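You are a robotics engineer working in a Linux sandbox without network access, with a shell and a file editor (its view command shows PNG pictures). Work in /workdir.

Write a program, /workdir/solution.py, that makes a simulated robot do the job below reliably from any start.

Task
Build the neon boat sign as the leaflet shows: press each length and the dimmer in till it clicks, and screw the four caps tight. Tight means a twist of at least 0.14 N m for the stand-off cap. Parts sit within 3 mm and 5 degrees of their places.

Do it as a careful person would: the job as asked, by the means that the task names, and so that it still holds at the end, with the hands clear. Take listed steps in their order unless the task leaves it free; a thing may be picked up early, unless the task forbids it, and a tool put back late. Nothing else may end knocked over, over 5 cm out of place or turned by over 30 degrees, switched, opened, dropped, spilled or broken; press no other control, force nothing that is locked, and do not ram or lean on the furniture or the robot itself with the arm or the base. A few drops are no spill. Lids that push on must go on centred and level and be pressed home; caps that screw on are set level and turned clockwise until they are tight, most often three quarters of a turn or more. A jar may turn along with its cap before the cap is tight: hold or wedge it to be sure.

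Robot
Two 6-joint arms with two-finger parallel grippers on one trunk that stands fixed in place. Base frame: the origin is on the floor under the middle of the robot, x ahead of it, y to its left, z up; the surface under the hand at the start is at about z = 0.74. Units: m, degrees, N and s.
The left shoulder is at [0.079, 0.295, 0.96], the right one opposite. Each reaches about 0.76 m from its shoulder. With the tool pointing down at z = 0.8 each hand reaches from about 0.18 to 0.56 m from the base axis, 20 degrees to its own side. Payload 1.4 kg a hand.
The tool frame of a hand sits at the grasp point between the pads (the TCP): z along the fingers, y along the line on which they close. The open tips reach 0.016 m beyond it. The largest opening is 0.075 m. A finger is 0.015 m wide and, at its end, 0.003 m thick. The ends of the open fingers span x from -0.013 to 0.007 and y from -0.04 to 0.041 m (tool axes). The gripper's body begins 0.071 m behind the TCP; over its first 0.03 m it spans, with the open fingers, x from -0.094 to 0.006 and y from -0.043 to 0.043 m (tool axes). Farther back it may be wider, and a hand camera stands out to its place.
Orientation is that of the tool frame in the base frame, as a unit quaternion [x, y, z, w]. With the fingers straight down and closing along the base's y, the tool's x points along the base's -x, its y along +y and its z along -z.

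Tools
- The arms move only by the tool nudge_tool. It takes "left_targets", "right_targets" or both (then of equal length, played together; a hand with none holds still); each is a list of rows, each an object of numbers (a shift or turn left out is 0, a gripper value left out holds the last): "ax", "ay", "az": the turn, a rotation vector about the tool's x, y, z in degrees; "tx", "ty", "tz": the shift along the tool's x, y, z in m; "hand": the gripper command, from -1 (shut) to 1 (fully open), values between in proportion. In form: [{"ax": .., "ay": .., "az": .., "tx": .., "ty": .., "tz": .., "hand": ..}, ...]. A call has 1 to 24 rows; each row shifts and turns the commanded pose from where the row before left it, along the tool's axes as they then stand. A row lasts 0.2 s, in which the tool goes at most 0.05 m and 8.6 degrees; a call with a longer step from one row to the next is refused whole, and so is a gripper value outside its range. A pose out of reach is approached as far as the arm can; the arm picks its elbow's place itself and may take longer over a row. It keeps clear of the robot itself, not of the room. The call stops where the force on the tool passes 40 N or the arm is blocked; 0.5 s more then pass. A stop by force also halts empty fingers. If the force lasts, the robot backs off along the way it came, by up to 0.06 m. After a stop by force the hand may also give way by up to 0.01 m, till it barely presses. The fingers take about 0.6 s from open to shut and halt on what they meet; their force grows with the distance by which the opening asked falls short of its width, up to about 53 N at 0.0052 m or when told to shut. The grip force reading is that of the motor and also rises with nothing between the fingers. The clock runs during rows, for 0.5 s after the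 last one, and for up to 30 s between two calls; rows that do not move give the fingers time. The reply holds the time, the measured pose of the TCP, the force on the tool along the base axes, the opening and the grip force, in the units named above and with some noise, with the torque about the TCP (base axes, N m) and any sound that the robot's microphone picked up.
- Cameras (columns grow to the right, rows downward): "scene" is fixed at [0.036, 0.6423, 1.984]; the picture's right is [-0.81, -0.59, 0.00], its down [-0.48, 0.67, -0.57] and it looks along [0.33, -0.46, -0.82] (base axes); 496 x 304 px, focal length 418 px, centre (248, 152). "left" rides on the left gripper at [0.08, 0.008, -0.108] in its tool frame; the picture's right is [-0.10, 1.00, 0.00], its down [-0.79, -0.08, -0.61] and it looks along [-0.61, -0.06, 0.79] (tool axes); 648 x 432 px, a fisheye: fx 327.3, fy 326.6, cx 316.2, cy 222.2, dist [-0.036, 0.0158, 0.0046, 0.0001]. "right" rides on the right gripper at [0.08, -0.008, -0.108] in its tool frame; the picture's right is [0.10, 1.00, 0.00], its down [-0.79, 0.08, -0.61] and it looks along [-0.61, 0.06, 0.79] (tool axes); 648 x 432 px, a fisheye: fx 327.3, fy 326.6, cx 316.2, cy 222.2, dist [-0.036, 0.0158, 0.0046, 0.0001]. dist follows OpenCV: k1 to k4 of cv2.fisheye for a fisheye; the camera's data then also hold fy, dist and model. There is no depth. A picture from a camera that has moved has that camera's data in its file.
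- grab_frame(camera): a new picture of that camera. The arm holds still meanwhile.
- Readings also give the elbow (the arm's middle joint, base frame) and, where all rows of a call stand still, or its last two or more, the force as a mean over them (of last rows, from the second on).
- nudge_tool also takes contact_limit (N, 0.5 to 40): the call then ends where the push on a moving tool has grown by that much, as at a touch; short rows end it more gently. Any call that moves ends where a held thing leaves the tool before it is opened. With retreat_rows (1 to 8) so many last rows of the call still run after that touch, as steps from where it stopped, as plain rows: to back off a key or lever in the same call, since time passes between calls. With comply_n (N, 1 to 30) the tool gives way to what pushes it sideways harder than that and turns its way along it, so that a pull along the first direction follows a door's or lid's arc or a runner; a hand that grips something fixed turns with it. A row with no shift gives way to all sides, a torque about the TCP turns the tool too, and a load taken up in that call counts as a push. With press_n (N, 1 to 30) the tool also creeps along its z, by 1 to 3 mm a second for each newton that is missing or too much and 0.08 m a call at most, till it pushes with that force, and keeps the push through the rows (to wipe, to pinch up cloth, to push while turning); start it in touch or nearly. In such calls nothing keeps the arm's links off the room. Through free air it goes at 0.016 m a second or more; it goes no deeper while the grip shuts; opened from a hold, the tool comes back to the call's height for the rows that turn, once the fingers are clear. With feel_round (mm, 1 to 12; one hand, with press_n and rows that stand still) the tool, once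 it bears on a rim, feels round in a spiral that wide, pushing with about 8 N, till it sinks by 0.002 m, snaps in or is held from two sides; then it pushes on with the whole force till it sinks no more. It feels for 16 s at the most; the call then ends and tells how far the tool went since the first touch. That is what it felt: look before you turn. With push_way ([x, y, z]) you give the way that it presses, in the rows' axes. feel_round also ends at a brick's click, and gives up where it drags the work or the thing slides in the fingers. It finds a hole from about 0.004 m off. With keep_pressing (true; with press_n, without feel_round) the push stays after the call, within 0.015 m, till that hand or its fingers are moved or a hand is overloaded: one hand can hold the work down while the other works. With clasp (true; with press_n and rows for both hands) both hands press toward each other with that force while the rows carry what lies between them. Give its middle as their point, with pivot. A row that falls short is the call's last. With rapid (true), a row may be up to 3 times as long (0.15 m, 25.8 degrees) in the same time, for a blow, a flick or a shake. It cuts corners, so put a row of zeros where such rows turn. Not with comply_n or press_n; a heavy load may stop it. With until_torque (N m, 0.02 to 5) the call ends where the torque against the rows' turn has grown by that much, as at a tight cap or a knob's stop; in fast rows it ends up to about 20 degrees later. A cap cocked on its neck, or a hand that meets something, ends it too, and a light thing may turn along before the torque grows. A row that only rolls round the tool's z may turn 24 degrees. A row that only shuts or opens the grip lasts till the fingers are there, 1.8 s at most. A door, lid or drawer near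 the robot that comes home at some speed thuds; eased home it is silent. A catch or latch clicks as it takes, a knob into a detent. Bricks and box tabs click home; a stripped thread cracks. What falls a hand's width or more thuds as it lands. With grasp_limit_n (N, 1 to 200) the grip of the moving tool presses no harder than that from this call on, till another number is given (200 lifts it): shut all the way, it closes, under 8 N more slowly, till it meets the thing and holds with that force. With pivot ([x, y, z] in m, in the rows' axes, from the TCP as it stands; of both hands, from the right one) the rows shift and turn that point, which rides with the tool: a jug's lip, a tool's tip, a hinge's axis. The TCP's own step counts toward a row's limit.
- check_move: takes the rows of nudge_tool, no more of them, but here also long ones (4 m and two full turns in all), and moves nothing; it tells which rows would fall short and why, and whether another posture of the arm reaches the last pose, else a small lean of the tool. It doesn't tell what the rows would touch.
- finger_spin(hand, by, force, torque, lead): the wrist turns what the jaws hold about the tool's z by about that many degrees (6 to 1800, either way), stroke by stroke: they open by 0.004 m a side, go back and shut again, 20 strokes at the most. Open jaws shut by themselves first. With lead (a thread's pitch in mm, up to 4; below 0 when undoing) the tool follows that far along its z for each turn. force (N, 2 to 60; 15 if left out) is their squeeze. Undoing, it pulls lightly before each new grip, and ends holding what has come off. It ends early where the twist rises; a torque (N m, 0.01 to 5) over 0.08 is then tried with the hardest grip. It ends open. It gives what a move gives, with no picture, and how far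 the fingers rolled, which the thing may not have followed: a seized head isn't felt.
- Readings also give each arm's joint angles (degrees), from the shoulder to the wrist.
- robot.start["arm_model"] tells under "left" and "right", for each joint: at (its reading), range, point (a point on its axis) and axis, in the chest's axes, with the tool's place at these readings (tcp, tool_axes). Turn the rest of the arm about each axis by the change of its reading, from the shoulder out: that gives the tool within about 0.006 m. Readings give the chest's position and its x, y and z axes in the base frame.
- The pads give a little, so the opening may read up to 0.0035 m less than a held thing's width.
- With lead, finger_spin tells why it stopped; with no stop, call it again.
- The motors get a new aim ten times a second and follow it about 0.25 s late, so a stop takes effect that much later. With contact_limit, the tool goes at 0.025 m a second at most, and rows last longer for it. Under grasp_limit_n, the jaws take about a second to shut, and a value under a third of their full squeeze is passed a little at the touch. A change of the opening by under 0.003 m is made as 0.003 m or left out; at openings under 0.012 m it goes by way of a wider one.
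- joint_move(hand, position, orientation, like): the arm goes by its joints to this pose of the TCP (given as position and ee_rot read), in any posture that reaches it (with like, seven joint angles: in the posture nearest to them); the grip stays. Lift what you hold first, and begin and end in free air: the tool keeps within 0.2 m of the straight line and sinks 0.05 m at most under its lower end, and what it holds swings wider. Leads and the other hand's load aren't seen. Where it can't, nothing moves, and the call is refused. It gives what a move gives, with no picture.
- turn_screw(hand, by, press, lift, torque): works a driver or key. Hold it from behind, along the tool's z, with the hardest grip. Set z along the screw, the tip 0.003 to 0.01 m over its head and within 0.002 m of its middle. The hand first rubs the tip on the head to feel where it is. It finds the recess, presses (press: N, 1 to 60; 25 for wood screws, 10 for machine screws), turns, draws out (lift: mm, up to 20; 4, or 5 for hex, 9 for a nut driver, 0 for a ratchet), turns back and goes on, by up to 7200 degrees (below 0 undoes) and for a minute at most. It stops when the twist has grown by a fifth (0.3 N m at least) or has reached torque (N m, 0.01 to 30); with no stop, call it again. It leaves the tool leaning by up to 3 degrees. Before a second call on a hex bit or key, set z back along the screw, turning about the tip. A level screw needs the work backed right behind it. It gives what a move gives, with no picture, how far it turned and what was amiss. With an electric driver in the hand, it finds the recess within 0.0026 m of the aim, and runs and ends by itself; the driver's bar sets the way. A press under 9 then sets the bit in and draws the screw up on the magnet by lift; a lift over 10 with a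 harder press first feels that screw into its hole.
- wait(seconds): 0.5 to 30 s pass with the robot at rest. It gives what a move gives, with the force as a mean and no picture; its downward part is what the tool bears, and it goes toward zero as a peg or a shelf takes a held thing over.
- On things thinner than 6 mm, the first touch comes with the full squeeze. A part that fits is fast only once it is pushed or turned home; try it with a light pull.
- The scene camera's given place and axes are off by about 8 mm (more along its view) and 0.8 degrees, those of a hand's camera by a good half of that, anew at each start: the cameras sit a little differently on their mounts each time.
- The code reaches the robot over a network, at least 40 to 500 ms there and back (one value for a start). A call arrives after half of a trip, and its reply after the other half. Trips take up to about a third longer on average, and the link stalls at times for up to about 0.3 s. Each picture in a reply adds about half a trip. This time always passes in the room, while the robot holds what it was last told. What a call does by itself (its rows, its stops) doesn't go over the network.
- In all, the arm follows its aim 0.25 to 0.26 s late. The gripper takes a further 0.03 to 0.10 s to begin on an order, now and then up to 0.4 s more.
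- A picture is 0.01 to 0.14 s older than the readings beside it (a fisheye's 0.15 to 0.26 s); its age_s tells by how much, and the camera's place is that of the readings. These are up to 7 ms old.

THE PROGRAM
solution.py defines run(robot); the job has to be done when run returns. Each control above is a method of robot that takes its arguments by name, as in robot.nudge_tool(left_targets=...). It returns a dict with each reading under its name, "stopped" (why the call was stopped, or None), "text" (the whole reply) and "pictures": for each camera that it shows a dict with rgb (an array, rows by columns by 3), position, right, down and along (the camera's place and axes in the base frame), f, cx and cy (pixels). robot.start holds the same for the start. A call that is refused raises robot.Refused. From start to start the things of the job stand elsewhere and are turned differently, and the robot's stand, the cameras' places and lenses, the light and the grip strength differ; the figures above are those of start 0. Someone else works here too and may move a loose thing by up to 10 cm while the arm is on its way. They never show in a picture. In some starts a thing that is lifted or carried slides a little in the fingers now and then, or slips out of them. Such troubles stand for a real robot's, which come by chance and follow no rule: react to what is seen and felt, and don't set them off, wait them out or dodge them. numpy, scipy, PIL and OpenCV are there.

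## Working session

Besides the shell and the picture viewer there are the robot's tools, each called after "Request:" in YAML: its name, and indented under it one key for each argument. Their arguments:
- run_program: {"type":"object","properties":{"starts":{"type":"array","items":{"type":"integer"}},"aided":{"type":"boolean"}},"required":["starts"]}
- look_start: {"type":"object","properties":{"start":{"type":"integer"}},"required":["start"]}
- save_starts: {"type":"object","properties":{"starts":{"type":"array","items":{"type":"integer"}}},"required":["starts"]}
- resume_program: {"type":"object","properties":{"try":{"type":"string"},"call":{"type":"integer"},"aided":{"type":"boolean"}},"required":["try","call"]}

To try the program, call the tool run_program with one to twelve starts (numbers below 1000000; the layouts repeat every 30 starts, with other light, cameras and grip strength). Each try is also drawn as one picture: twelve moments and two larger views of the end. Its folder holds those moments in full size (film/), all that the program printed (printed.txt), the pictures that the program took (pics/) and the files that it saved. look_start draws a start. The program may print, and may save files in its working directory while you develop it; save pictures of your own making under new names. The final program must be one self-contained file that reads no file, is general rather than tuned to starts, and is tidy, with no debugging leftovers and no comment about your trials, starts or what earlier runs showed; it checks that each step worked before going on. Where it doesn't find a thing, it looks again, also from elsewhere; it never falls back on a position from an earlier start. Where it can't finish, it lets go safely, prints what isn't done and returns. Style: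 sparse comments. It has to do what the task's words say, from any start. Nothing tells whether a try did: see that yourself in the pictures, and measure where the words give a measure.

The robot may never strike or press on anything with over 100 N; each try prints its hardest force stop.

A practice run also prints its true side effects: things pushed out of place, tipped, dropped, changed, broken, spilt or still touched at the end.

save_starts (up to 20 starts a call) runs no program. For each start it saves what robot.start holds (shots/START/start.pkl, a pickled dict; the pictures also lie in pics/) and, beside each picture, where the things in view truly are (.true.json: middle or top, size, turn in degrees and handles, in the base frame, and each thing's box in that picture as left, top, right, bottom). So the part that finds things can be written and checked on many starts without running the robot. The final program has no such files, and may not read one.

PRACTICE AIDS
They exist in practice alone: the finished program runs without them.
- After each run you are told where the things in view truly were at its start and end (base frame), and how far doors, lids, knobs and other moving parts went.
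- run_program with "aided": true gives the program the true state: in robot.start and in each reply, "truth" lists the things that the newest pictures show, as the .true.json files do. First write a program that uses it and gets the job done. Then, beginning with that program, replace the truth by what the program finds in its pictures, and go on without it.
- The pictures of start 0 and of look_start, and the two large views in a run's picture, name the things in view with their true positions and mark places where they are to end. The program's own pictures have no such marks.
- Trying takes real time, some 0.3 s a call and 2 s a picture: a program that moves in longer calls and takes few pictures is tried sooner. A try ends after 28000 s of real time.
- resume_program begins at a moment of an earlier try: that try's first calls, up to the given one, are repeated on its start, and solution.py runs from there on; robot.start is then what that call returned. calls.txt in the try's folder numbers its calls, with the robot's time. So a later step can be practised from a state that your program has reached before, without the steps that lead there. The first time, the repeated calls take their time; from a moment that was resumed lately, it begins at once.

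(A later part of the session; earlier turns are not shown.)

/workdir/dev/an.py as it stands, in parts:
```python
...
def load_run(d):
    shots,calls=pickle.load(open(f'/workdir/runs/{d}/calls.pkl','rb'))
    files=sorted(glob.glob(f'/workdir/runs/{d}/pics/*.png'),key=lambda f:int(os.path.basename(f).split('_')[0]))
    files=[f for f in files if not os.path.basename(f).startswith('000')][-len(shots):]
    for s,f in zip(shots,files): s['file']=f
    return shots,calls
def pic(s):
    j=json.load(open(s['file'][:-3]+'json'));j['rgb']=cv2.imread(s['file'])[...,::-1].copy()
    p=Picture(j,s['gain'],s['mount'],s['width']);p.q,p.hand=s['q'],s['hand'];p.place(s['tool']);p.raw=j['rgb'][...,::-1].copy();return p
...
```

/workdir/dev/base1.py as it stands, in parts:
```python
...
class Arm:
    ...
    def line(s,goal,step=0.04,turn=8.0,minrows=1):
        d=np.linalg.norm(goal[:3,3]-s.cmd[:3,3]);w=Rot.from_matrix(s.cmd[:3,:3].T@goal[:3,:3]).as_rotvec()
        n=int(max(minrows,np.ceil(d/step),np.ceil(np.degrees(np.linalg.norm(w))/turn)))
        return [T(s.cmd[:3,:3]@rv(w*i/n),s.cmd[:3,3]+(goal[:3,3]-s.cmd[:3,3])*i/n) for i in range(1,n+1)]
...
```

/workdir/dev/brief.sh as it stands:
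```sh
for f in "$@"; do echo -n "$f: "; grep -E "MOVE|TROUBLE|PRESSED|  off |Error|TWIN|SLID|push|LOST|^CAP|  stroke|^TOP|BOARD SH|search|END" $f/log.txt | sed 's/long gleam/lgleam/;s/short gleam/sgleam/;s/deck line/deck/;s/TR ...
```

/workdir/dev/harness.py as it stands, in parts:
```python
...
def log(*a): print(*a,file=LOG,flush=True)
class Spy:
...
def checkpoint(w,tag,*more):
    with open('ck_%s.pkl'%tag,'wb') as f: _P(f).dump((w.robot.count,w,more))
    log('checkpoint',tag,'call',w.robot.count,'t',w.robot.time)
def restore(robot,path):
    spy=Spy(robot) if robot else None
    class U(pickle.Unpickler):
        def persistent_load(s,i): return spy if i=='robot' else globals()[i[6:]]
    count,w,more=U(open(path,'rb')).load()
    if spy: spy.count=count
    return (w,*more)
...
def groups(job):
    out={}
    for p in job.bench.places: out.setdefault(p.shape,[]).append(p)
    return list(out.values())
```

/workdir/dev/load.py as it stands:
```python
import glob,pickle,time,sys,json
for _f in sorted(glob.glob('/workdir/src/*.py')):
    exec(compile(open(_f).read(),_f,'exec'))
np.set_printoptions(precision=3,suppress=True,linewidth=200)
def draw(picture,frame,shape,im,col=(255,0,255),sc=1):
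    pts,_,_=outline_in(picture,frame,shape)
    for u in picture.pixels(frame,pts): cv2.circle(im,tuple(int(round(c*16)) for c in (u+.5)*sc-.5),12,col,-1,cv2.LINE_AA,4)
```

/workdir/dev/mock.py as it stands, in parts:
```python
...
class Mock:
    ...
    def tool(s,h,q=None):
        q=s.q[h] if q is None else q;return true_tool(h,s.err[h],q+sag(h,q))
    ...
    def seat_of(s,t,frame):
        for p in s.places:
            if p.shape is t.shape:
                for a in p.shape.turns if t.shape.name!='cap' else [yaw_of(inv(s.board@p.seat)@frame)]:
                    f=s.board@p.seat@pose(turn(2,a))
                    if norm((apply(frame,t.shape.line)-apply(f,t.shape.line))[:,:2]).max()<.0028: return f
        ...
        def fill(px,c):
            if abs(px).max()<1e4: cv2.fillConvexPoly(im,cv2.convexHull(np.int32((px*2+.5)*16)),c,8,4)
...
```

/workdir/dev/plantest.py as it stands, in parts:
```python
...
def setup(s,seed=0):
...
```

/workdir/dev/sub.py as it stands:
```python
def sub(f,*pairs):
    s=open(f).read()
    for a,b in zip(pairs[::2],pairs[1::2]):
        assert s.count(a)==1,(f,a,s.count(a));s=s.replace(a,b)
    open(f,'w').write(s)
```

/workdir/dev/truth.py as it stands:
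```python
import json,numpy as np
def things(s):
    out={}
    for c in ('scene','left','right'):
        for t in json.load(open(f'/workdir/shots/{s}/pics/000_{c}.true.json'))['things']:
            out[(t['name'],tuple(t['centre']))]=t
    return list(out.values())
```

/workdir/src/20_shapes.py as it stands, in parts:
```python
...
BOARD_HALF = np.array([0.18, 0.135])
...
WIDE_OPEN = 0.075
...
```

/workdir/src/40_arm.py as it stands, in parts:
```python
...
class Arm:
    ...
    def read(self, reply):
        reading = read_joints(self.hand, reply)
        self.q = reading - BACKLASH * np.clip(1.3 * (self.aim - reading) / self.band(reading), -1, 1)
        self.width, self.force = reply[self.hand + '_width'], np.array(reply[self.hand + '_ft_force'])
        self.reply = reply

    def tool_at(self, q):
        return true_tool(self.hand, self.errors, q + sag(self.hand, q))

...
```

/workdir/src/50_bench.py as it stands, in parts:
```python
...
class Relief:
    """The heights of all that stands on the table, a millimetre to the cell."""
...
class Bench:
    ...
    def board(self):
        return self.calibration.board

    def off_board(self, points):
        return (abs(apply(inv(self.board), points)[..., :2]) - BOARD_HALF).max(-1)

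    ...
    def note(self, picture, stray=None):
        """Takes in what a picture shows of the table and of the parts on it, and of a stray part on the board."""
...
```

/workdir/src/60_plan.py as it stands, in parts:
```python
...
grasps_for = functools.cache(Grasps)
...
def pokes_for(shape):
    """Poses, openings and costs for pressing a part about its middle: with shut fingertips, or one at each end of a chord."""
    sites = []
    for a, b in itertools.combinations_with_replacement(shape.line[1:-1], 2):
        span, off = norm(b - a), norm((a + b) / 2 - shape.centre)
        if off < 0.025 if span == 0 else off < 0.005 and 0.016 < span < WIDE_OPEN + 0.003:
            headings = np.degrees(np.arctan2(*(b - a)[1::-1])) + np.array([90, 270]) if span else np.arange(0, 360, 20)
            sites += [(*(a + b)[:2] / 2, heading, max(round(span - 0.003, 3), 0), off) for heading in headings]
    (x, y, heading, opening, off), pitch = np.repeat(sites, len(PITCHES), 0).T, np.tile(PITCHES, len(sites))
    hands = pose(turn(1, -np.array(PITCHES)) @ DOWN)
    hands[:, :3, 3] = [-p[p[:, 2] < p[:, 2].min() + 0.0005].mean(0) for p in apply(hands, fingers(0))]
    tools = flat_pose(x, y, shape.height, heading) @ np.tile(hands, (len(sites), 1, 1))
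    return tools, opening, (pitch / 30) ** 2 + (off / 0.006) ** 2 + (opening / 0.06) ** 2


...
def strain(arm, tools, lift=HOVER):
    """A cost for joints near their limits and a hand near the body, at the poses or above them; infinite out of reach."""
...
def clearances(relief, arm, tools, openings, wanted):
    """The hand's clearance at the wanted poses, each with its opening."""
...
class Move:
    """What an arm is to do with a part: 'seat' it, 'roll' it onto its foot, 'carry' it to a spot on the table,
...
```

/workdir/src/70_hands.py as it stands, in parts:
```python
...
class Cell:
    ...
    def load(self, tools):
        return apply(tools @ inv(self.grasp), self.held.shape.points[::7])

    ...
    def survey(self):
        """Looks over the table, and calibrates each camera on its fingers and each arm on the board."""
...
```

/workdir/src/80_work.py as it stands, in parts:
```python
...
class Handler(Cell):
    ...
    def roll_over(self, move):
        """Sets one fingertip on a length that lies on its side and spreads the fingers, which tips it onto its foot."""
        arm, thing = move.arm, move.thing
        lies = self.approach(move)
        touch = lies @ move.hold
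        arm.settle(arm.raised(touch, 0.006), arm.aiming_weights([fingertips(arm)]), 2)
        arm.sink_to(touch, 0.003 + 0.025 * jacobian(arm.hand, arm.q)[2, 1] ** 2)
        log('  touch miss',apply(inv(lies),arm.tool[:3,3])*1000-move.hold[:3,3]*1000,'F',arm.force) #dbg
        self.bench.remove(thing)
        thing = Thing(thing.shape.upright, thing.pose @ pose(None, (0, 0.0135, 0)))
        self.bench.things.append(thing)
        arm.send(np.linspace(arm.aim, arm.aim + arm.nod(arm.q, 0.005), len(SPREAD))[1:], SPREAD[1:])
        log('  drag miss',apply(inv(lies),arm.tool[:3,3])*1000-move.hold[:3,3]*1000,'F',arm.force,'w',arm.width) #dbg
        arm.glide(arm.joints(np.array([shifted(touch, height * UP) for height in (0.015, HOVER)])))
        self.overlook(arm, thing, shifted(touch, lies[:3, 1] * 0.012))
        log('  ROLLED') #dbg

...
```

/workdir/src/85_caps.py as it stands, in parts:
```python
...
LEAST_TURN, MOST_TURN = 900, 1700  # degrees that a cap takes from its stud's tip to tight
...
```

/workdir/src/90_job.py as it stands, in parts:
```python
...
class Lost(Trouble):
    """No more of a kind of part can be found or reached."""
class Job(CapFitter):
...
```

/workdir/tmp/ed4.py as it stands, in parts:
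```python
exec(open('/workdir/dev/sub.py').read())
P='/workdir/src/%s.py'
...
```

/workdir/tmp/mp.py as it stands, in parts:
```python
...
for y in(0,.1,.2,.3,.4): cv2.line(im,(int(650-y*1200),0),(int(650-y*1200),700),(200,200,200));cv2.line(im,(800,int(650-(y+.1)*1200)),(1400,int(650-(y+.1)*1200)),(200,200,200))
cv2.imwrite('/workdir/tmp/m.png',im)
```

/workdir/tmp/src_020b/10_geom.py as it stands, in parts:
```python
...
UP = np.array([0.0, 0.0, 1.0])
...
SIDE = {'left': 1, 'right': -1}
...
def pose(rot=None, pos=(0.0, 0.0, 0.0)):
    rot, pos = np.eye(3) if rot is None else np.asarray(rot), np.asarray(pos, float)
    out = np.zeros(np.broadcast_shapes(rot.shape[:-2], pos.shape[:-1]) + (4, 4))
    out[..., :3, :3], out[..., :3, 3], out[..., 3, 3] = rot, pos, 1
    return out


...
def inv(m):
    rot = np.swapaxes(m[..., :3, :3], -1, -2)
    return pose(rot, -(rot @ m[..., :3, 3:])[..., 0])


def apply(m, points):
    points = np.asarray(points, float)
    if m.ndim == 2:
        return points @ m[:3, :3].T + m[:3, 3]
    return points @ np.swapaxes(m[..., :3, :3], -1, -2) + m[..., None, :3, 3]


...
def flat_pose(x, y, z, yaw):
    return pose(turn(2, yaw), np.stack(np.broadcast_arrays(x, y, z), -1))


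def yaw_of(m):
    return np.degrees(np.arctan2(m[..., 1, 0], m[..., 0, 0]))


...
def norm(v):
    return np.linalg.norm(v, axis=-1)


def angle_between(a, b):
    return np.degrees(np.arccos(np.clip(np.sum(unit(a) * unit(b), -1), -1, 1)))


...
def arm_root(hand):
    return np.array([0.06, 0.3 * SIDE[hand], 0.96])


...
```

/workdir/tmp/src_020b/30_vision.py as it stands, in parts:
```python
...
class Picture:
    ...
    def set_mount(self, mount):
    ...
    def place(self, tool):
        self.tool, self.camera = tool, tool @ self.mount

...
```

```bash
cd /workdir; python3 - <<'E'
exec(open('/workdir/dev/sub.py').read())
sub('/workdir/src/60_plan.py',"0.016 < span < WIDE_OPEN + 0.003","shape.width + 0.008 < span < WIDE_OPEN + 0.003")
E
export OMP_NUM_THREADS=1; python3 dev/plantest.py $(seq 0 2 29) > tmp/pa.txt & python3 dev/plantest.py $(seq 1 2 29) > tmp/pb.txt; wait; sort -n tmp/pa.txt tmp/pb.txt | sed 's/ cap:[lr][0-9]:[0-9]*//g; s/ [a-z]*:\([lr][RM]>\)*[lr][0-5]s\?\(\/5\)\?\b//g' | cut -c1-250
```

```text
0 29 17s penn:lR>lM12>r6/10:97
1 29 16s hull:lM15>l1 penn:lR16>lM19>r1
2 26 15s
3 30 22s
4 27 13s penn:lR>l8/16:90
5 30 15s
6 27 16s cap:rM9>l0:142
7 28 16s penn:lR>l8/16:90
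8 30 20s mast:rM17>rR>r0 gull:rM9>r4s
9 29 18s penn:rM10>rR>r1
10 28 17s/10 gull:r6s
11 29 13s penn:lR>l11/23 gull:r6s:52
12 26 13s penn:lR>l6s/10:105
13 27 17s penn:lR>lM>r6/10:97
14 28 21s wave:rM14>r0 gull:r7s
15 26 17s sun:rM14>r1
16 31 23s penn:lR>r7/16 cap:NONE
17 30 17s deck:lM17>lR>l0 penn:lR>l8/16:90
18 27 17s
19 29 21s/10 hori:rM13>rR>r1
20 31 17s sun:rM11>r1
21 27 18s:142
22 29 20s penn:lM17>lR>r6/16
23 28 20s wave:rM12>r0
24 29 20s
25 27 17s:142
26 30 19s penn:rR>r6/16 long:lR>lM13>r1 dimm:NONE
27 28 18s
28 30 22s wave:r6 mast:rM24>rR>r0
29 29 17s penn:lR>l7/16:112
```

```bash
cd /workdir; cat > tmp/n26.py <<'E'
__name__='x';exec(open('/workdir/dev/plantest.py').read())
for s,name in ((26,'dimmer'),(16,'cap')):
    bench,arms=setup(s)
    for p in bench.places:
        if p.shape.name==name: break
        p.state='seated'
    bench.things=[t for t in bench.things if t.shape.name in(name,'cap')]
    print('board',bench.board[:2,3],yaw_of(bench.board))
    rel=Relief(bench)
    for t in bench.things:
        if t.shape.name!=name: continue
        g=grasps_for(t.shape,True);tools=t.pose@g.tools
        for arm in arms:
            st=strain(arm,tools)+g.cost;ok=np.isfinite(st);c=clearances(rel,arm,tools,g.opening,ok)
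            i=c.argmax()
            print(name,t.pose[:2,3].round(3),round(yaw_of(t.pose)),'off %.3f'%bench.off_board(t.pose[:3,3]),arm.hand,ok.sum(),'best room %.1f'%(c.max()*1000),'tilt %.0f'%angle_between(tools[i,:3,2],-UP),'cost %.1f'%st[i],'min tilt', angle_between(tools[ok,:3,2],-UP).min().round() if ok.any() else '')
E
python3 tmp/n26.py
```

```text
board [ 0.495 -0.1  ] -90.0
dimmer [0.661 0.05 ] 86 off 0.031 left 568 best room -2.2 tilt 53 cost 9.0 min tilt 38.0
dimmer [0.661 0.05 ] 86 off 0.031 right 200 best room -12.5 tilt 55 cost 16.2 min tilt 45.0
board [ 0.507 -0.169] -83.0
cap [ 0.343 -0.459] 0 off 0.087 left 0 best room -1000.0 tilt 30 cost inf min tilt 
cap [ 0.343 -0.459] 0 off 0.087 right 599 best room 5.8 tilt 0 cost 1.1 min tilt 0.0
cap [ 0.562 -0.638] 0 off 0.292 left 0 best room -1000.0 tilt 30 cost inf min tilt 
cap [ 0.562 -0.638] 0 off 0.292 right 144 best room 5.6 tilt 33 cost 3.1 min tilt 31.0
cap [ 0.322 -0.209] 0 off 0.053 left 184 best room 5.6 tilt 24 cost 2.6 min tilt 10.0
cap [ 0.322 -0.209] 0 off 0.053 right 549 best room 5.8 tilt 0 cost 1.0 min tilt 0.0
cap [ 0.703 -0.108] 0 off 0.067 left 0 best room -1000.0 tilt 30 cost inf min tilt 
cap [ 0.703 -0.108] 0 off 0.067 right 41 best room -24.0 tilt 48 cost 2.5 min tilt 47.0
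```

Request:
look_start:
  start: 26

```text
time_s: 0.0
left_position: [0.3288, 0.2223, 0.9708]
left_ee_rot: [0.004, 1.0, -0.002, 0.004]
left_ft_force: [-0.7, 0.3, -0.6]
left_moment: [0.01, -0.03, 0.01]
left_width: 0.075
left_grip_force: 0.1
left_joint angles: [14.0, 10.4, 0.0, 95.2, 73.8, 90.0, 13.6]
left_elbow: [0.126, 0.284, 1.22]
right_position: [0.2799, -0.4286, 0.9669]
right_ee_rot: [0.006, 1.0, -0.004, -0.019]
right_ft_force: [0.2, 0.6, 0.7]
right_moment: [0.01, 0.02, -0.04]
right_width: 0.075
right_grip_force: 0.1
right_joint angles: [-25.4, 6.4, 0.0, 101.2, 74.2, 91.2, -24.7]
right_elbow: [0.105, -0.3209, 1.222]
chest position: [-0.0, -0.0001, 0.9601]
chest axes: [[1.0, 0.0, 0.0], [0.0, 1.0, 0.0], [0.0, 0.0, 1.0]]
pictures: runs/021_start26/pics/000_scene.png, runs/021_start26/pics/000_right.png, runs/021_start26/pics/000_left.png
```

View /workdir/runs/021_start26/pics/000_scene.png

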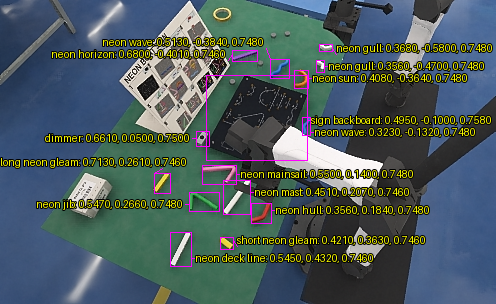

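```bash
cd /workdir; cat dev/truth.py; python3 - <<'E'
exec(open('/workdir/dev/load.py').read());exec(open('/workdir/dev/truth.py').read())
# distribution of true parts relative to the board: those behind it
for s in range(30):
    th=things(s);b=[t for t in th if 'board' in t['name']][0];B=flat_pose(*b['centre'][:2],0,b['yaw'])
    out=[]
    for t in th:
        c=np.array(t['centre']);off=(abs(apply(inv(B),c)[:2])-BOARD_HALF).max()
        r=min(norm(c[:2]-[.06,.3]),norm(c[:2]-[.06,-.3]))
        if r>0.6 and not any(k in t['name'] for k in('leaflet','box','tape','board')): out.append('%s(%.2f,%.2f r%.2f off%.3f)'%(t['name'][-6:],c[0],c[1],r,off))
    print(s,np.round(b['centre'][:2],2),sum('cap' in t['name'] for t in th),*out)
E
```

```text
import json,numpy as np
def things(s):
    out={}
    for c in ('scene','left','right'):
        for t in json.load(open(f'/workdir/shots/{s}/pics/000_{c}.true.json'))['things']:
            out[(t['name'],tuple(t['centre']))]=t
    return list(out.values())
0 [ 0.5  -0.05] 0 n wave(0.66,-0.37 r0.61 off0.142) ennant(0.74,0.38 r0.69 off0.246) on sun(0.60,-0.58 r0.61 off0.347)
1 [ 0.39 -0.17] 0
2 [ 0.39 -0.06] 0
3 [ 0.41 -0.2 ] 0
4 [ 0.5  -0.04] 0 on sun(0.72,-0.39 r0.67 off0.152)
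5 [ 0.38 -0.07] 0
6 [0.46 0.  ] 0 insail(0.67,0.31 r0.61 off0.125)  gleam(0.61,0.55 r0.61 off0.369)
7 [ 0.5  -0.05] 0  gleam(0.65,0.17 r0.61 off0.044) dimmer(0.67,0.37 r0.62 off0.244)
8 [ 0.4 -0.1] 0 n gull(0.69,-0.49 r0.66 off0.210)
9 [ 0.4  -0.05] 0
10 [ 0.49 -0.14] 0 n wave(0.68,-0.57 r0.68 off0.257) insail(0.70,0.15 r0.66 off0.098)  gleam(0.72,0.26 r0.66 off0.214)
11 [0.53 0.01] 0 insail(0.69,0.31 r0.63 off0.129)
12 [0.48 0.05] 0 orizon(0.68,-0.26 r0.62 off0.123)
13 [ 0.5  -0.05] 0  gleam(0.68,0.34 r0.62 off0.214)
14 [ 0.42 -0.09] 0
15 [ 0.4  -0.14] 0 on jib(0.69,0.26 r0.64 off0.206) on sun(0.74,-0.54 r0.72 off0.233) dimmer(0.63,0.12 r0.60 off0.106)
16 [ 0.51 -0.17] 0  gleam(0.72,0.14 r0.68 off0.114) n gull(0.66,-0.50 r0.63 off0.171) n gull(0.63,-0.65 r0.67 off0.310)
17 [ 0.51 -0.04] 0 k line(0.71,0.18 r0.66 off0.072) orizon(0.71,-0.46 r0.67 off0.245)
18 [ 0.37 -0.05] 0
19 [ 0.48 -0.16] 0 orizon(0.74,-0.48 r0.71 off0.145)
20 [ 0.4  -0.14] 0 on sun(0.76,-0.35 r0.70 off0.234)
21 [0.4 0.1] 0
22 [ 0.51 -0.17] 0 n wave(0.61,-0.60 r0.63 off0.252) ennant(0.74,0.15 r0.70 off0.140) orizon(0.69,-0.48 r0.65 off0.129)  gleam(0.66,0.16 r0.61 off0.147)
23 [ 0.4 -0. ] 0
24 [ 0.42 -0.13] 0
25 [0.44 0.  ] 0
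26 [ 0.5 -0.1] 0 orizon(0.68,-0.40 r0.63 off0.121)  gleam(0.71,0.26 r0.65 off0.181) dimmer(0.66,0.05 r0.65 off0.031)
27 [ 0.44 -0.12] 0 n gull(0.62,-0.58 r0.62 off0.265)
28 [ 0.38 -0.02] 0
29 [ 0.48 -0.  ] 0 insail(0.69,0.29 r0.63 off0.124)
```

```bash
cd /workdir; cat shots/26/pics/000_scene.json | head -c 600; echo; cat > tmp/capfind.py <<'E'
exec(open('/workdir/dev/load.py').read());exec(open('/workdir/dev/truth.py').read())
ims=[];res={}
for s in range(30):
    j=json.load(open(f'/workdir/shots/{s}/pics/000_scene.json'));im=cv2.imread(f'/workdir/shots/{s}/pics/000_scene.png')
    R=np.array([j['right'],j['down'],j['along']]);th=things(s)
    def px(P): c=(P-np.array(j['position']))@R.T;return c[...,:2]/c[...,2:]*j['f']+[j['cx'],j['cy']]
    T=json.load(open(f'/workdir/shots/{s}/pics/000_scene.true.json'))['things']
    key=[k for k in T[0] if 'box' in k][0]
    d=np.median([(np.array(t[key][:2])+t[key][2:])/2-px(np.array(t['centre'])) for t in T if 'neon' in t['name']],0)
    X,Y=np.meshgrid(np.arange(.82,.15,-.003),np.arange(.15,-.75,-.003),indexing='ij');P=np.stack([X,Y,X*0+.75],-1)
    r=cv2.remap(im,*np.float32(px(P)+d).transpose(2,0,1),cv2.INTER_CUBIC)
    for h in (.3,-.3):
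        for rad in(.55,.65): cv2.circle(r,(int((.15-h)/.003),int((.82-.06)/.003)),int(rad/.003),(0,0,255) if rad>.6 else (0,255,255),1)
    cv2.putText(r,str(s),(4,16),0,.6,(255,255,255),2);ims.append(r[:150])
cv2.imwrite('/workdir/tmp/m.png',np.vstack([np.hstack(ims[i:i+5]) for i in range(0,30,5)]))
E
python3 tmp/capfind.py
```

```text
{"position": [0.2735, 0.5274, 1.7494], "right": [-0.9236, -0.3833, 0.0], "down": [-0.3386, 0.8159, -0.4687], "along": [0.1797, -0.4329, -0.8833], "f": 312.1, "cx": 248.0, "cy": 152.0, "age_s": 0.102}Traceback (most recent call last):
  File "/workdir/tmp/capfind.py", line 9, in <module>
    d=np.median([(np.array(t[key][:2])+t[key][2:])/2-px(np.array(t['centre'])) for t in T if 'neon' in t['name']],0)
                           ~^^^^^
KeyError: 'box'
```

View /workdir/tmp/m.png

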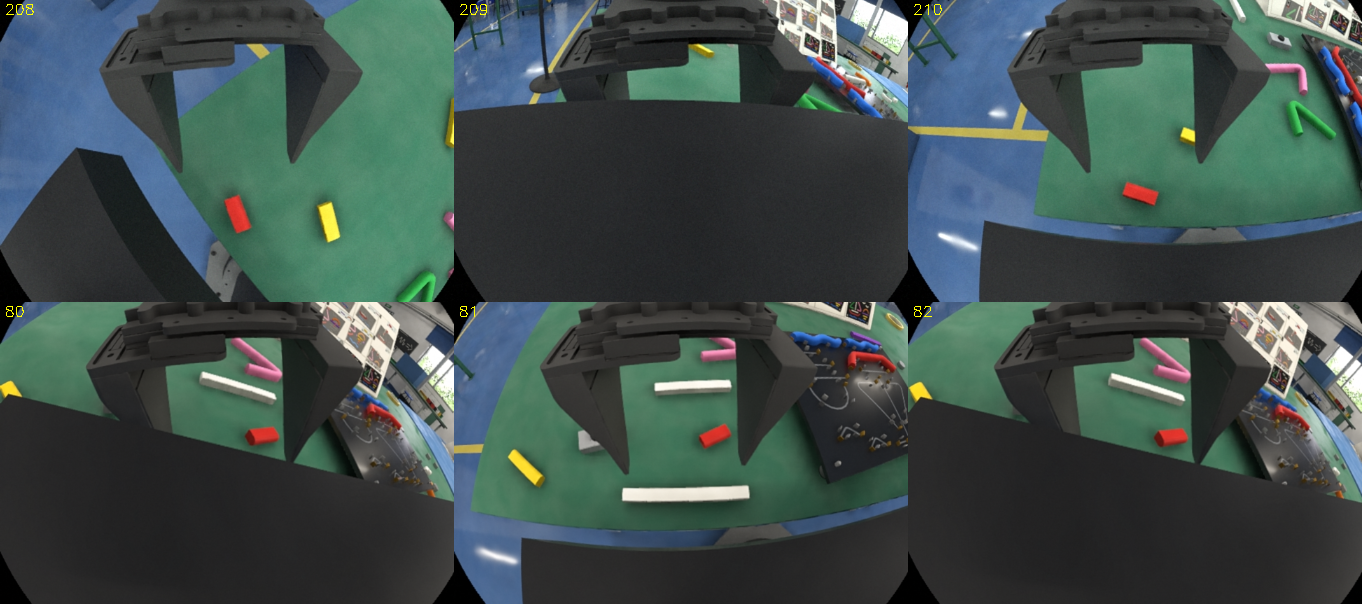

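```bash
cd /workdir; sed -i "s/for t in T if 'neon' in t\['name'\]/for t in T if 'neon' in t['name'] and 'box' in t/; s/key=\[k for k in T\[0\] if 'box' in k\]\[0\]/key='box'/" tmp/capfind.py; python3 tmp/capfind.py && echo ok
```

```text
ok
```

View /workdir/tmp/m.png

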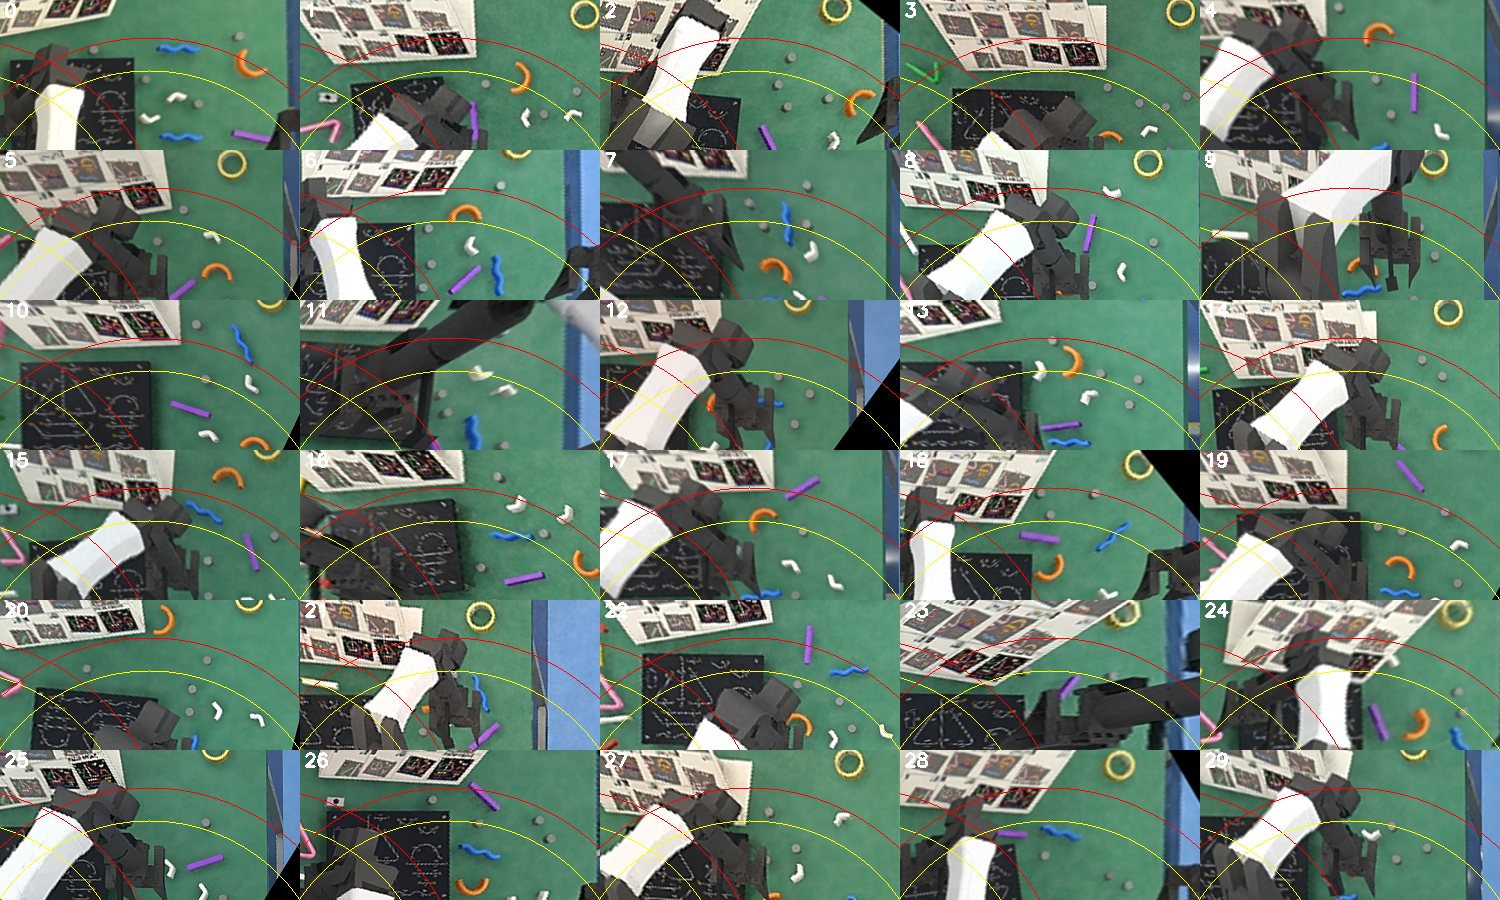

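```bash
cd /workdir; cat > dev/x13.py <<'E'
class Enough(Exception): pass
KEYS={}
for _s in range(40):
    _d=pickle.load(open('/workdir/shots/%d/start.pkl'%_s,'rb'));KEYS[(*np.round(_d['left_position'],4),*np.round(_d['right_position'],4))]=_s
# r=roll only, n=normal, p=no in-grip press, g=regrip first, c=cap at stud rank (few strokes)
PLAN={1:'r4 r3 n6 c0',10:'r9 r10 n6 n11',12:'r7 r4 n1 c3',20:'r2 r3 p6 c0',28:'r4 r9 p5 c1',0:'r4 r10 p8 c3',26:'r7 r2 g6 p12',18:'r3 r10 n5 p1',16:'r9 r7 n8 c3',22:'r4 r2 n6 p11'}
_adv=Job.advance
def advance(job,places):
    if job.robot.time>job.limit or open('log.txt').read().count('TROUBLE')>10: raise Enough
    if job.mode=='r' and all(t.shape is t.shape.upright for t in job.bench.things if t.shape.upright is places[0].shape): raise Lost('rolled')
    checkpoint(job,'c%d'%job.robot.count)
    _adv(job,places)
Job.advance=advance
_press=Job.press
def press(job,arm,middle):
    if job.mode in 'pg' and job.held: return
    _press(job,arm,middle)
Job.press=press
_pp=plan_press
def plan_press(bench,arms,place,failed):
    return _pp(bench,arms,place,failed+[Move('poke',0,None,None,None)]*4*(MODE[0]=='g'))
MODE=['']
@guarded
def run(robot):
    global MOST_TURN,LEAST_TURN
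    k=np.r_[robot.start['left_position'],robot.start['right_position']];s=KEYS[min(KEYS,key=lambda a:norm(k-a))];log('start',s)
    robot=Spy(robot);job=Job(robot);job.survey();checkpoint(job,'survey');job.limit=420
    log('THINGS',[(t.shape.name,t.pose[:2,3].round(3).tolist()) for t in job.bench.things])
    G=groups(job);studs=sorted(G[-1],key=lambda p:min(norm((job.bench.board@p.seat)[:2,3]-arm_root(h)[:2]) for h in SIDE))
    MOST_TURN=330
    _st=Job.screw_tight
    def screw(job,place):
        try: _st(job,place)
        except Trouble as t:
            if 'screw tight' not in str(t): raise
            place.state='seated'
    Job.screw_tight=screw
    try:
        for item in PLAN[s].split():
            job.mode,i=item[0],int(item[1:]);MODE[0]=job.mode
            job.fill(studs[i:i+1] if job.mode=='c' else G[i] if i!=11 else sorted(G[i],key=lambda p:-(job.bench.board@p.seat)[0,3])[:1])
    except Enough: pass
    log('END',robot.time)
E
cat dev/mock.py | head -60; python3 dev/build.py dev/harness.py dev/x13.py; sed -i 's/  touch miss/  touch miss/' src/80_work.py
```

```text
# crude stand-in for the robot: play-operator joints, flat-shaded pictures, height-only contact.  usage: mock.py START [troubles]
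import os,sys,time as _t
exec(open('/workdir/dev/plantest.py').read().split("if __name__")[0])
RGB=dict(red=(200,40,40),orange=(240,140,30),yellow=(235,220,60),green=(40,200,60),blue=(30,110,230),purple=(140,60,200),pink=(240,130,190),white=(230,230,230),grey=(130,130,132),steel=(150,150,152))
class Mock:
    class Refused(Exception): pass
    def __init__(s,start,trouble=0):
        s.start=pickle.load(open(f'/workdir/shots/{start%40}/start.pkl','rb'));s.t=0;s.rng=np.random.default_rng(start);s.trouble=trouble
        b,_=setup(start%40);s.board=b.board;s.things=b.things;s.places=b.places
        s.q={h:read_joints(h,s.start) for h in SIDE};s.aim={h:v.copy() for h,v in s.q.items()};s.w={h:.075 for h in SIDE};s.F={h:np.zeros(3) for h in SIDE}
        s.err={h:ERROR_MEAN+ERROR_SPREAD*s.rng.normal(size=18)*.6 for h in SIDE};s.held={};s.text='';s.fixed=[];s.rays={};s.stopped=None;s.turned={}
        s.tex=np.full((1080,1440,3),45,np.uint8)
        for p in s.places[:14]: cv2.polylines(s.tex,[np.int32((apply(p.seat,p.shape.line)[:,:2]+BOARD_HALF)*4000*16)],False,(150,150,150),11,cv2.LINE_AA,4)
    def tool(s,h,q=None):
        q=s.q[h] if q is None else q;return true_tool(h,s.err[h],q+sag(h,q))
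    def reply(s):
        r=dict(time_s=s.t,stopped=s.stopped,text=s.text,pictures={});s.text='';s.stopped=None
        for h,q in s.q.items():
            q=q+BACKLASH*np.clip(s.aim[h]-q,-1,1);side=SIDE[h];r[h+'_joint angles']=[-side*q[0],q[1],0,q[2]+90,q[3],side*q[4]+90,-side*q[5]]
            r[h+'_position']=forward(h,q)[:3,3];r[h+'_width']=s.w[h];r[h+'_ft_force']=s.F[h];r[h+'_moment']=[0,0,0];r[h+'_grip_force']=0
        return r
    def seat_of(s,t,frame):
        for p in s.places:
            if p.shape is t.shape:
                for a in p.shape.turns if t.shape.name!='cap' else [yaw_of(inv(s.board@p.seat)@frame)]:
                    f=s.board@p.seat@pose(turn(2,a))
                    if norm((apply(frame,t.shape.line)-apply(f,t.shape.line))[:,:2]).max()<.0028: return f
    def floor(s,pts): return np.where((abs(apply(inv(s.board),pts)[:,:2])-BOARD_HALF).max(1)<0,BOARD_Z,TABLE_Z)
    def gap(s,h,q):
        T=s.tool(h,q);pts=apply(T,fingers(s.w[h])[::3]);g=(pts[:,2]-s.floor(pts)).min();s.on=None
        for t in s.things:
            if t is s.held.get(h,[0])[0]:
                f=T@s.held[h][1];pts=apply(f,t.shape.points[::3]);fl=s.floor(pts);seat=s.seat_of(t,f)
                if fl.max()>.75 and seat is not None: e=apply(f,t.shape.line)[:,2].mean()-BOARD_Z-.003
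                else: e=(pts[:,2]-fl-.0085*(fl>.75)).min()
                if e<g: g=e;s.on=(t,seat)
            elif s.w[h]<.004 and t.shape is not t.shape.upright:
                tip=apply(inv(t.pose)@T,(0,0,.016))
                if abs(tip[0])<t.shape.line[-1,0] and .012<tip[1]<.025 and tip[2]<.011: t.shape=t.shape.upright;t.pose=t.pose@pose(None,(0,.012,0))
            elif s.w[h]<.004 and t.pose[2,3]>.76:
                tip=apply(T,(0,0,.016))
                if norm((apply(t.pose,t.shape.line)-tip)[:,:2]).min()<.006: g=tip[2]-t.pose[2,3]-.015;s.on=(t,s.seat_of(t,t.pose))
        return g
    def go(s,h,aim):
        assert np.isfinite(aim).all(),'row out of reach'
        lag=(aim+s.aim[h])/2;s.aim[h]=aim;b=np.array([.5,.1+.15*abs(weight_torque(h,s.q[h])[1]),1.15,1.15,1.1,.85])+s.rng.normal(size=6)*.05;q=np.clip(s.q[h],lag-BIAS-b,lag-BIAS+b);s.F[h]=np.zeros(3)
        if not getattr(s,'free',0) and s.tool(h,q)[2,3]<.9 and s.gap(h,q)<-1e-5 and s.gap(h,q)<s.gap(h,s.q[h]):
            J=jacobian(h,s.q[h])[:3];tau=(s.q[h]-q)*STIFFNESS;s.F[h]=np.linalg.lstsq(J.T,tau,rcond=None)[0];F=s.F[h];lo,hi=s.q[h],q
            for _ in range(6):
                mid=(lo+hi)/2
                if s.gap(h,mid)<0: hi=mid
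                else: lo=mid
            q=lo;s.gap(h,hi)
            if s.on and s.on[1] is not None and F[2]>20 and s.on[0] not in s.fixed and s.on[0].shape.name!='cap': s.fixed.append(s.on[0]);s.text+='heard: snap'
        s.q[h]=q
        if h in s.held:
            t=s.held[h][0];t.pose=s.tool(h)@s.held[h][1]
            if t.pose[2,3]>.8 and s.rng.random()<.004*s.trouble: print('  [slips out]',t.shape.name,s.t);s.drop(h);s.w[h]=0
            elif t.pose[2,3]>.8 and s.rng.random()<.01*s.trouble: print('  [slides]',t.shape.name,s.t);s.held[h]=(t,twist(np.array([.003,0,.002,0,.1,0])*s.rng.normal(size=6))@s.held[h][1])
    def drop(s,h):
2370 lines
```

```bash
cd /workdir; sed -n '60,200p' dev/mock.py | cut -c1-260
```

```text
    def drop(s,h):
        t=s.held.pop(h)[0];seat=s.seat_of(t,t.pose)
        if seat is not None and t.pose[2,3]<BOARD_Z+.011: t.pose=seat;return
        f=t.pose@(np.eye(4) if t.shape is t.shape.upright else pose(turn(0,90),(0,.0075,.006)));up=t.shape.upright;z=s.floor(f[None,:3,3])[0];z+=.0085*(z>.75)
        if f[2,2]>.75 or not up.on_side: t.shape=up;t.pose=flat_pose(*f[:2,3],z,yaw_of(f))
        else: t.shape=up.on_side;t.pose=flat_pose(*apply(f,(0,0,.0075))[:2],z,yaw_of(f)+180*(f[2,1]<0))
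    def hand(s,h,v):
        w=.0375*(v+1)
        if h in s.held:
            if w>s.held[h][0].shape.width: s.drop(h);s.w[h]=w
            return
        T=s.tool(h)
        for t in s.things:
            p=apply(inv(T)@t.pose,t.shape.line+.007*UP);near=(abs(p[:,0])<.012)&(abs(p[:,1])<s.w[h]/2-t.shape.width/2+.002)&(p[:,2]<.0225)&(p[:,2]>-.005)
            if w<t.shape.width and near.any() and t not in s.fixed:
                s.held[h]=(t,shifted(inv(T)@t.pose,(0,-p[near,1].mean(),0)));s.w[h]=t.shape.width-.0003;return
        s.w[h]=w
    def nudge_tool(s,**k):
        for h in SIDE:
            rows=k.get(h+'_targets',[]);assert len(rows)<=24
            for r in rows:
                x=np.r_[[r.get(a,0) for a in('tx','ty','tz')],np.radians([r.get(a,0) for a in('ax','ay','az')])];assert np.isfinite(x).all() and norm(x[:3])<.05
                if 'hand' in r: s.hand(h,r['hand'])
                s.free='until_torque' in k or any(v[0].shape.name=='cap' and id(v[0]) in s.turned for v in s.held.values())
                s.go(h,inverse(h,forward(h,s.aim[h])@twist(x)));s.t+=.2
                if 'until_torque' in k and h in s.held:
                    i=id(s.held[h][0]);s.turned[i]=s.turned.get(i,0)+np.degrees(norm(x[3:]))
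                    if s.turned[i]>970: s.stopped='the torque grew by the amount asked';s.aim[h]=s.q[h].copy();break
            if rows: s.go(h,s.aim[h])
            for t in s.things:
                if s.trouble and t.pose[2,3]<.745 and not s.held and norm(t.pose[:3,3]-s.tool(h)[:3,3])<.12 and s.rng.random()<.02*s.trouble:
                    f=shifted(t.pose,np.r_[s.rng.uniform(-.07,.07,2),0]);L=apply(f,t.shape.line)
                    if s.floor(apply(f,t.shape.points*(1.3,2,1))).max()<.75 and all(o is t or norm(apply(o.pose,o.shape.line)[:,None]-L).min()>.03 for o in s.things): t.pose=f;print('  [moved]',t.shape.name,s.t)
        s.t+=.8;return s.reply()
    def joint_move(s,hand,position,orientation,like=None):
        s.aim[hand]=inverse(hand,pose(Rotation.from_quat(orientation).as_matrix(),position));s.go(hand,s.aim[hand]);s.t+=2;return s.reply()
    def grab_frame(s,camera):
        shot=dict(s.start['pictures'][camera]);P=Picture(shot,np.ones(3),MOUNT[camera],0);P.place(s.tool(camera))
        if camera not in s.rays:
            d=(grid(np.arange(432),np.arange(648))[:,::-1]-P.centre)/P.focal;r=norm(d);a=np.linspace(0,1.5,500);a=np.interp(r,a*np.polyval([*P.dist[::-1],1],a*a),a)
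            s.rays[camera]=np.float32(np.c_[d*(np.sin(a)/np.maximum(r,1e-9))[:,None],np.cos(a)]).reshape(432,648,3)
        M=inv(s.board)@P.camera;R=s.rays[camera]@np.float32(M[:3,:3].T);k=M[2,3]/np.maximum(-R[...,2],1e-3);at=(M[:2,3]+R[...,:2]*k[...,None]+BOARD_HALF)*4000
        im=cv2.remap(s.tex,*np.float32(at).transpose(2,0,1),cv2.INTER_LINEAR,borderValue=tuple(TABLE_RGB));im=cv2.resize(im,None,fx=2,fy=2)
        def fill(px,c):
            if abs(px).max()<1e4: cv2.fillConvexPoly(im,cv2.convexHull(np.int32((px*2+.5)*16)),c,8,4)
        for t in sorted(s.things,key=lambda t:t.pose[2,3]):
            if apply(inv(P.camera),t.pose[:3,3])[2]>.02:
                r=P.pixels(t.pose,t.shape.rings)
                for pair in zip(r,r[1:]): fill(np.concatenate(pair),(115,118,116) if t.shape.name=='cap' else RGB[t.shape.colour])
                if t.shape.name=='cap': fill(r[-1],RGB['steel'])
        for c,side in zip(FINGER_CORNERS,(SIDE[camera],-SIDE[camera])):
            c=finger(np.r_[c,[(-.05,.01,-.06)]],side,s.w[camera])
            for idx in ([0,1,2,5,4],[2,3,6,5]): fill(P.pixels(P.tool,c[idx]),(25,25,28))
        shot['rgb']=cv2.resize(im,None,fx=.5,fy=.5,interpolation=cv2.INTER_AREA);s.t+=.4;s.n=getattr(s,'n',0)+1
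        if os.environ.get('PICS'): cv2.imwrite('mock%03d.png'%(s.n-1),shot['rgb'][...,::-1])
        r=s.reply();r['pictures']={camera:shot};return r
if __name__=='__main__':
    os.makedirs('/workdir/tmp/m'+sys.argv[1],exist_ok=True);os.chdir('/workdir/tmp/m'+sys.argv[1]);m=Mock(int(sys.argv[1]),float(sys.argv[2]) if sys.argv[2:] else 0)
    import types;sol=types.ModuleType('sol');sys.modules['sol']=sol;exec(compile(open('/workdir/solution.py').read(),'/workdir/solution.py','exec'),sol.__dict__)
    t0=_t.time();sol.run(m);print('t %.0f cpu %.0f fixed %d'%(m.t,_t.time()-t0,len(m.fixed)))
```

```bash
cd /workdir; python3 - <<'E'
exec(open('/workdir/dev/sub.py').read())
sub('/workdir/dev/mock.py',
"""            elif s.w[h]<.004 and t.shape is not t.shape.upright:
                tip=apply(inv(t.pose)@T,(0,0,.016))
                if abs(tip[0])<t.shape.line[-1,0] and .012<tip[1]<.025 and tip[2]<.011: t.shape=t.shape.upright;t.pose=t.pose@pose(None,(0,.012,0))
            elif s.w[h]<.004 and t.pose[2,3]>.76:
                tip=apply(T,(0,0,.016))
                if norm((apply(t.pose,t.shape.line)-tip)[:,:2]).min()<.006: g=tip[2]-t.pose[2,3]-.015;s.on=(t,s.seat_of(t,t.pose))
""","""            elif h not in s.held and t.pose[2,3]>.76:
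                tip=apply(T,(0,s.w[h]/2+.001,.016))
                if norm((apply(t.pose,t.shape.line)-tip)[:,:2]).min()<.004: g=tip[2]-t.pose[2,3]-.015;s.on=(t,s.seat_of(t,t.pose))
""",
"""        T=s.tool(h)
        for t in s.things:
            p=apply(inv(T)""","""        T=s.tool(h)
        for t in s.things:
            if s.w[h]<.015<w and t.shape is not t.shape.upright:
                tips=apply(inv(t.pose)@T,[(0,y,.016) for y in(-.0065,.0065)]);tip=tips[tips[:,1].argmax()]
                if abs(tip[0])<t.shape.line[-1,0]+.005 and -.003<tip[1]<.009 and tip[2]<.014: t.shape=t.shape.upright;t.pose=t.pose@pose(None,(0,.0135,0))
            p=apply(inv(T)""")
E
export OMP_NUM_THREADS=1; (python3 dev/mock.py 20 & python3 dev/mock.py 26; wait) 2>&1 | tail; bash dev/brief.sh tmp/m20 tmp/m26
```

```text
t 360 cpu 50 fixed 2
t 467 cpu 67 fixed 1
tmp/m20: ; deck@96 l0.1R [!otherside ]; deck@115 l0.8R [!otherside ]; deck@135 l1.3R [!otherside ]; deck@155 l0.1R [LOST rolled]; mast@174 l0.3R [LOST rolled]; mainsail@189 l6.2M; mainsail@211 r0.7. NO. TOP NO37 [!does not click ] TOP OK30????????????????????????????????????; cap@463 r5.1M [!notthere ] [END 466.59999999998917]
tmp/m26: ; horizon@91 r1.9R [!otherside ]; horizon@113 r3.3R [!otherside ]; horizon@135 r3.8R [!otherside ]; horizon@156 r1.5R [LOST rolled]; deck@181 l0.6R [!otherside ]; deck@202 l0.9R [LOST rolled]; mainsail@218 l5.1M; mainsail@240 r0.5. NO. TOP OK30?; dimmer@298 l11.8M~; dimmer@320 l1.4. NO30. TOP OK30 [END 360.399999999994]
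```

```bash
cd /workdir; grep -n "touch miss\|drag miss\|crease\|ways" tmp/m20/log.txt | head -20 | cut -c1-160; grep -n "THINGS\|search" tmp/m20/log.txt | head -5 | cut -c1-600; tail -5 tmp/m20/log.txt | cut -c1-300; grep -A12 "MOVE dimmer" tmp/m26/log.txt | head -14 | cut -c1-220
```

```text
8:  crease 0.00
11:  ways [32.4, 3.7, 0.6]
14:  touch miss [-2.62 -1.17 -4.75] F [0. 0. 0.]
15:  drag miss [-5.32 -2.38 -9.45] F [0. 0. 0.] w 0.063
16:  ways [28.5, 4.3, 0.4]
21:  crease 0.00
24:  ways [33.3, 9.1, 0.5]
27:  touch miss [-2.72 -1.36 -4.8 ] F [0. 0. 0.]
28:  drag miss [-5.41 -2.95 -9.34] F [0. 0. 0.] w 0.063
29:  ways [30.8, 11.2, 0.4]
34:  crease 0.00
37:  ways [28.0, 2.8, 0.3]
40:  touch miss [-2.89 -0.63 -4.91] F [0. 0. 0.]
41:  drag miss [-5.96 -1.66 -9.6 ] F [0. 0. 0.] w 0.063
42:  ways [22.6, 2.9, 0.3]
47:  crease 0.00
50:  ways [32.3, 0.4, 4.3]
53:  touch miss [ 2.74  1.04 -4.98] F [0. 0. 0.]
54:  drag miss [ 5.78  1.93 -9.73] F [0. 0. 0.] w 0.063
55:  ways [0.5, 24.7, 36.6]
5:THINGS [('deck line', [0.347, 0.375]), ('hull', [0.403, 0.443]), ('dimmer', [0.563, 0.333]), ('pennant', [0.597, 0.246]), ('short gleam', [0.314, 0.307]), ('jib', [0.407, 0.277]), ('mast', [0.289, 0.149]), ('mainsail', [0.591, 0.138]), ('long gleam', [0.406, 0.189]), ('wave', [0.312, -0.533]), ('wave', [0.354, -0.425]), ('gull', [0.462, -0.622]), ('gull', [0.486, -0.499]), ('sun', [0.755, -0.341]), ('horizon', [0.304, -0.363])]
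123:  search 57 [0.39 0.12] [] []
124:  search 58 [0.39 0.12] [] []
125:  search 59 [0.39 0.12] [] []
126:  search 60 [0.46 0.09] [] []
MOVE cap right cost 5.1 carry [ 0.46 -0.38] from [0.34 0.04 0.78] to [-0.16  0.12] hold [ 1.76 -1.66 20.34] tilt 10 t 463.1999999999893 call 255
  ways [178.5]
  spot 93 cap 8 0.15 sd 3.4 [-3.49 -9.51 -0.26 -0.1   0.24 -0.  ]
TROUBLE the cap does not lie where it was seen 
END 466.59999999998917
MOVE dimmer left cost 11.8 carry [0.61 0.17] from [0.66 0.05 0.74] to [-0.15  0.06] hold [27.25  4.75 23.13] tilt 48 t 298.59999999999576 call 173
  ways [0.3]
  spot 61 dimmer 44 1.00 sd 4.2 [-1.71  1.9   0.92  0.01  0.05 -0.41]
  close 44 1.00 [ 1.31 -1.07 -0.42  0.02  0.06  0.07] open 0.03920198457574854 z 0.5
  grip miss [-0.17 -0.23  0.68 -1.13  0.35 -0.41]
  hold 63 w 25.7 7 0.39 1.00 doubt 167 14 [-0.1   0.13  0.29  0.49  0.79  0.37]
  SLID [  1.01   6.69   0.9   10.43   1.5  -15.22]
  hold 64 w 25.7 25 1.00 1.00 doubt 1 0 [-0.02  0.2   0.06  0.12  0.1  -0.73]
  put miss [-0.31  0.25 -0.22  0.19  0.19  0.73] F [-2.24  0.5   2.81]
checkpoint c187 call 187 t 320.5999999999951
MOVE dimmer left cost 1.4 seat None from [0.61 0.17 0.74] to [-0.15  0.06] hold [17.08 -0.   19.56] tilt 24 t 320.5999999999951 call 187
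  ways [0.3]
  spot 65 dimmer 44 1.00 sd 2.1 [ 0.59  2.13  0.21  0.01 -0.01 -0.38]
  close 44 1.00 [ 0.09  0.17 -0.06  0.01 -0.02 -0.01] open 0.047 z 0.1
```

```bash
cd /workdir; cat > tmp/sv.py <<'E'
exec(open('/workdir/dev/an.py').read())
for d in sys.argv[1:]:
    shots,_=load_run(d);ck=sorted(glob.glob(f'/workdir/runs/{d}/ck_c*.pkl'),key=lambda f:int(f.split('_c')[-1][:-4]))[0]
    job,=restore(None,ck);old=sorted(t.shape.name for t in job.bench.things);b=Bench(job.calibration)
    for s in shots[:6]+shots[12:18]:
        p=pic(s);arm=job.arms[p.hand];p.set_mount(arm.mount);p.place(arm.tool_at(p.q));b.note(p)
    print(d,len(old),len(b.things),sum(t.shape.name=='cap' for t in b.things),old.count('cap'))
E
OMP_NUM_THREADS=1 python3 tmp/sv.py 020_start20 020_start1 020_start28
```

```text
Traceback (most recent call last):
  File "/workdir/tmp/sv.py", line 3, in <module>
    shots,_=load_run(d);ck=sorted(glob.glob(f'/workdir/runs/{d}/ck_c*.pkl'),key=lambda f:int(f.split('_c')[-1][:-4]))[0]
                           ~~~~~~~~~~~~~~~~~~~~~~~~~~~~~~~~~~~~~~~~~~~~~~~~~~~~~~~~~~~~~~~~~~~~~~~~~~~~~~~~~~~~~~~~~~^^^
IndexError: list index out of range
```

```bash
cd /workdir; ls runs/020_start20 | head -20; ls runs/020_start20 | wc -l; ls runs/020_start20/pics | head -3; ls runs/020_start20/pics | wc -l; df -h /workdir | tail -1
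```

```text
calls.pkl
calls.txt
film
film.png
log.txt
pics
printed.txt
solution.py
start.pkl
9
000_left.json
000_left.png
000_right.json
28
/dev/vda        252G  5.7G   76G   7% /
```

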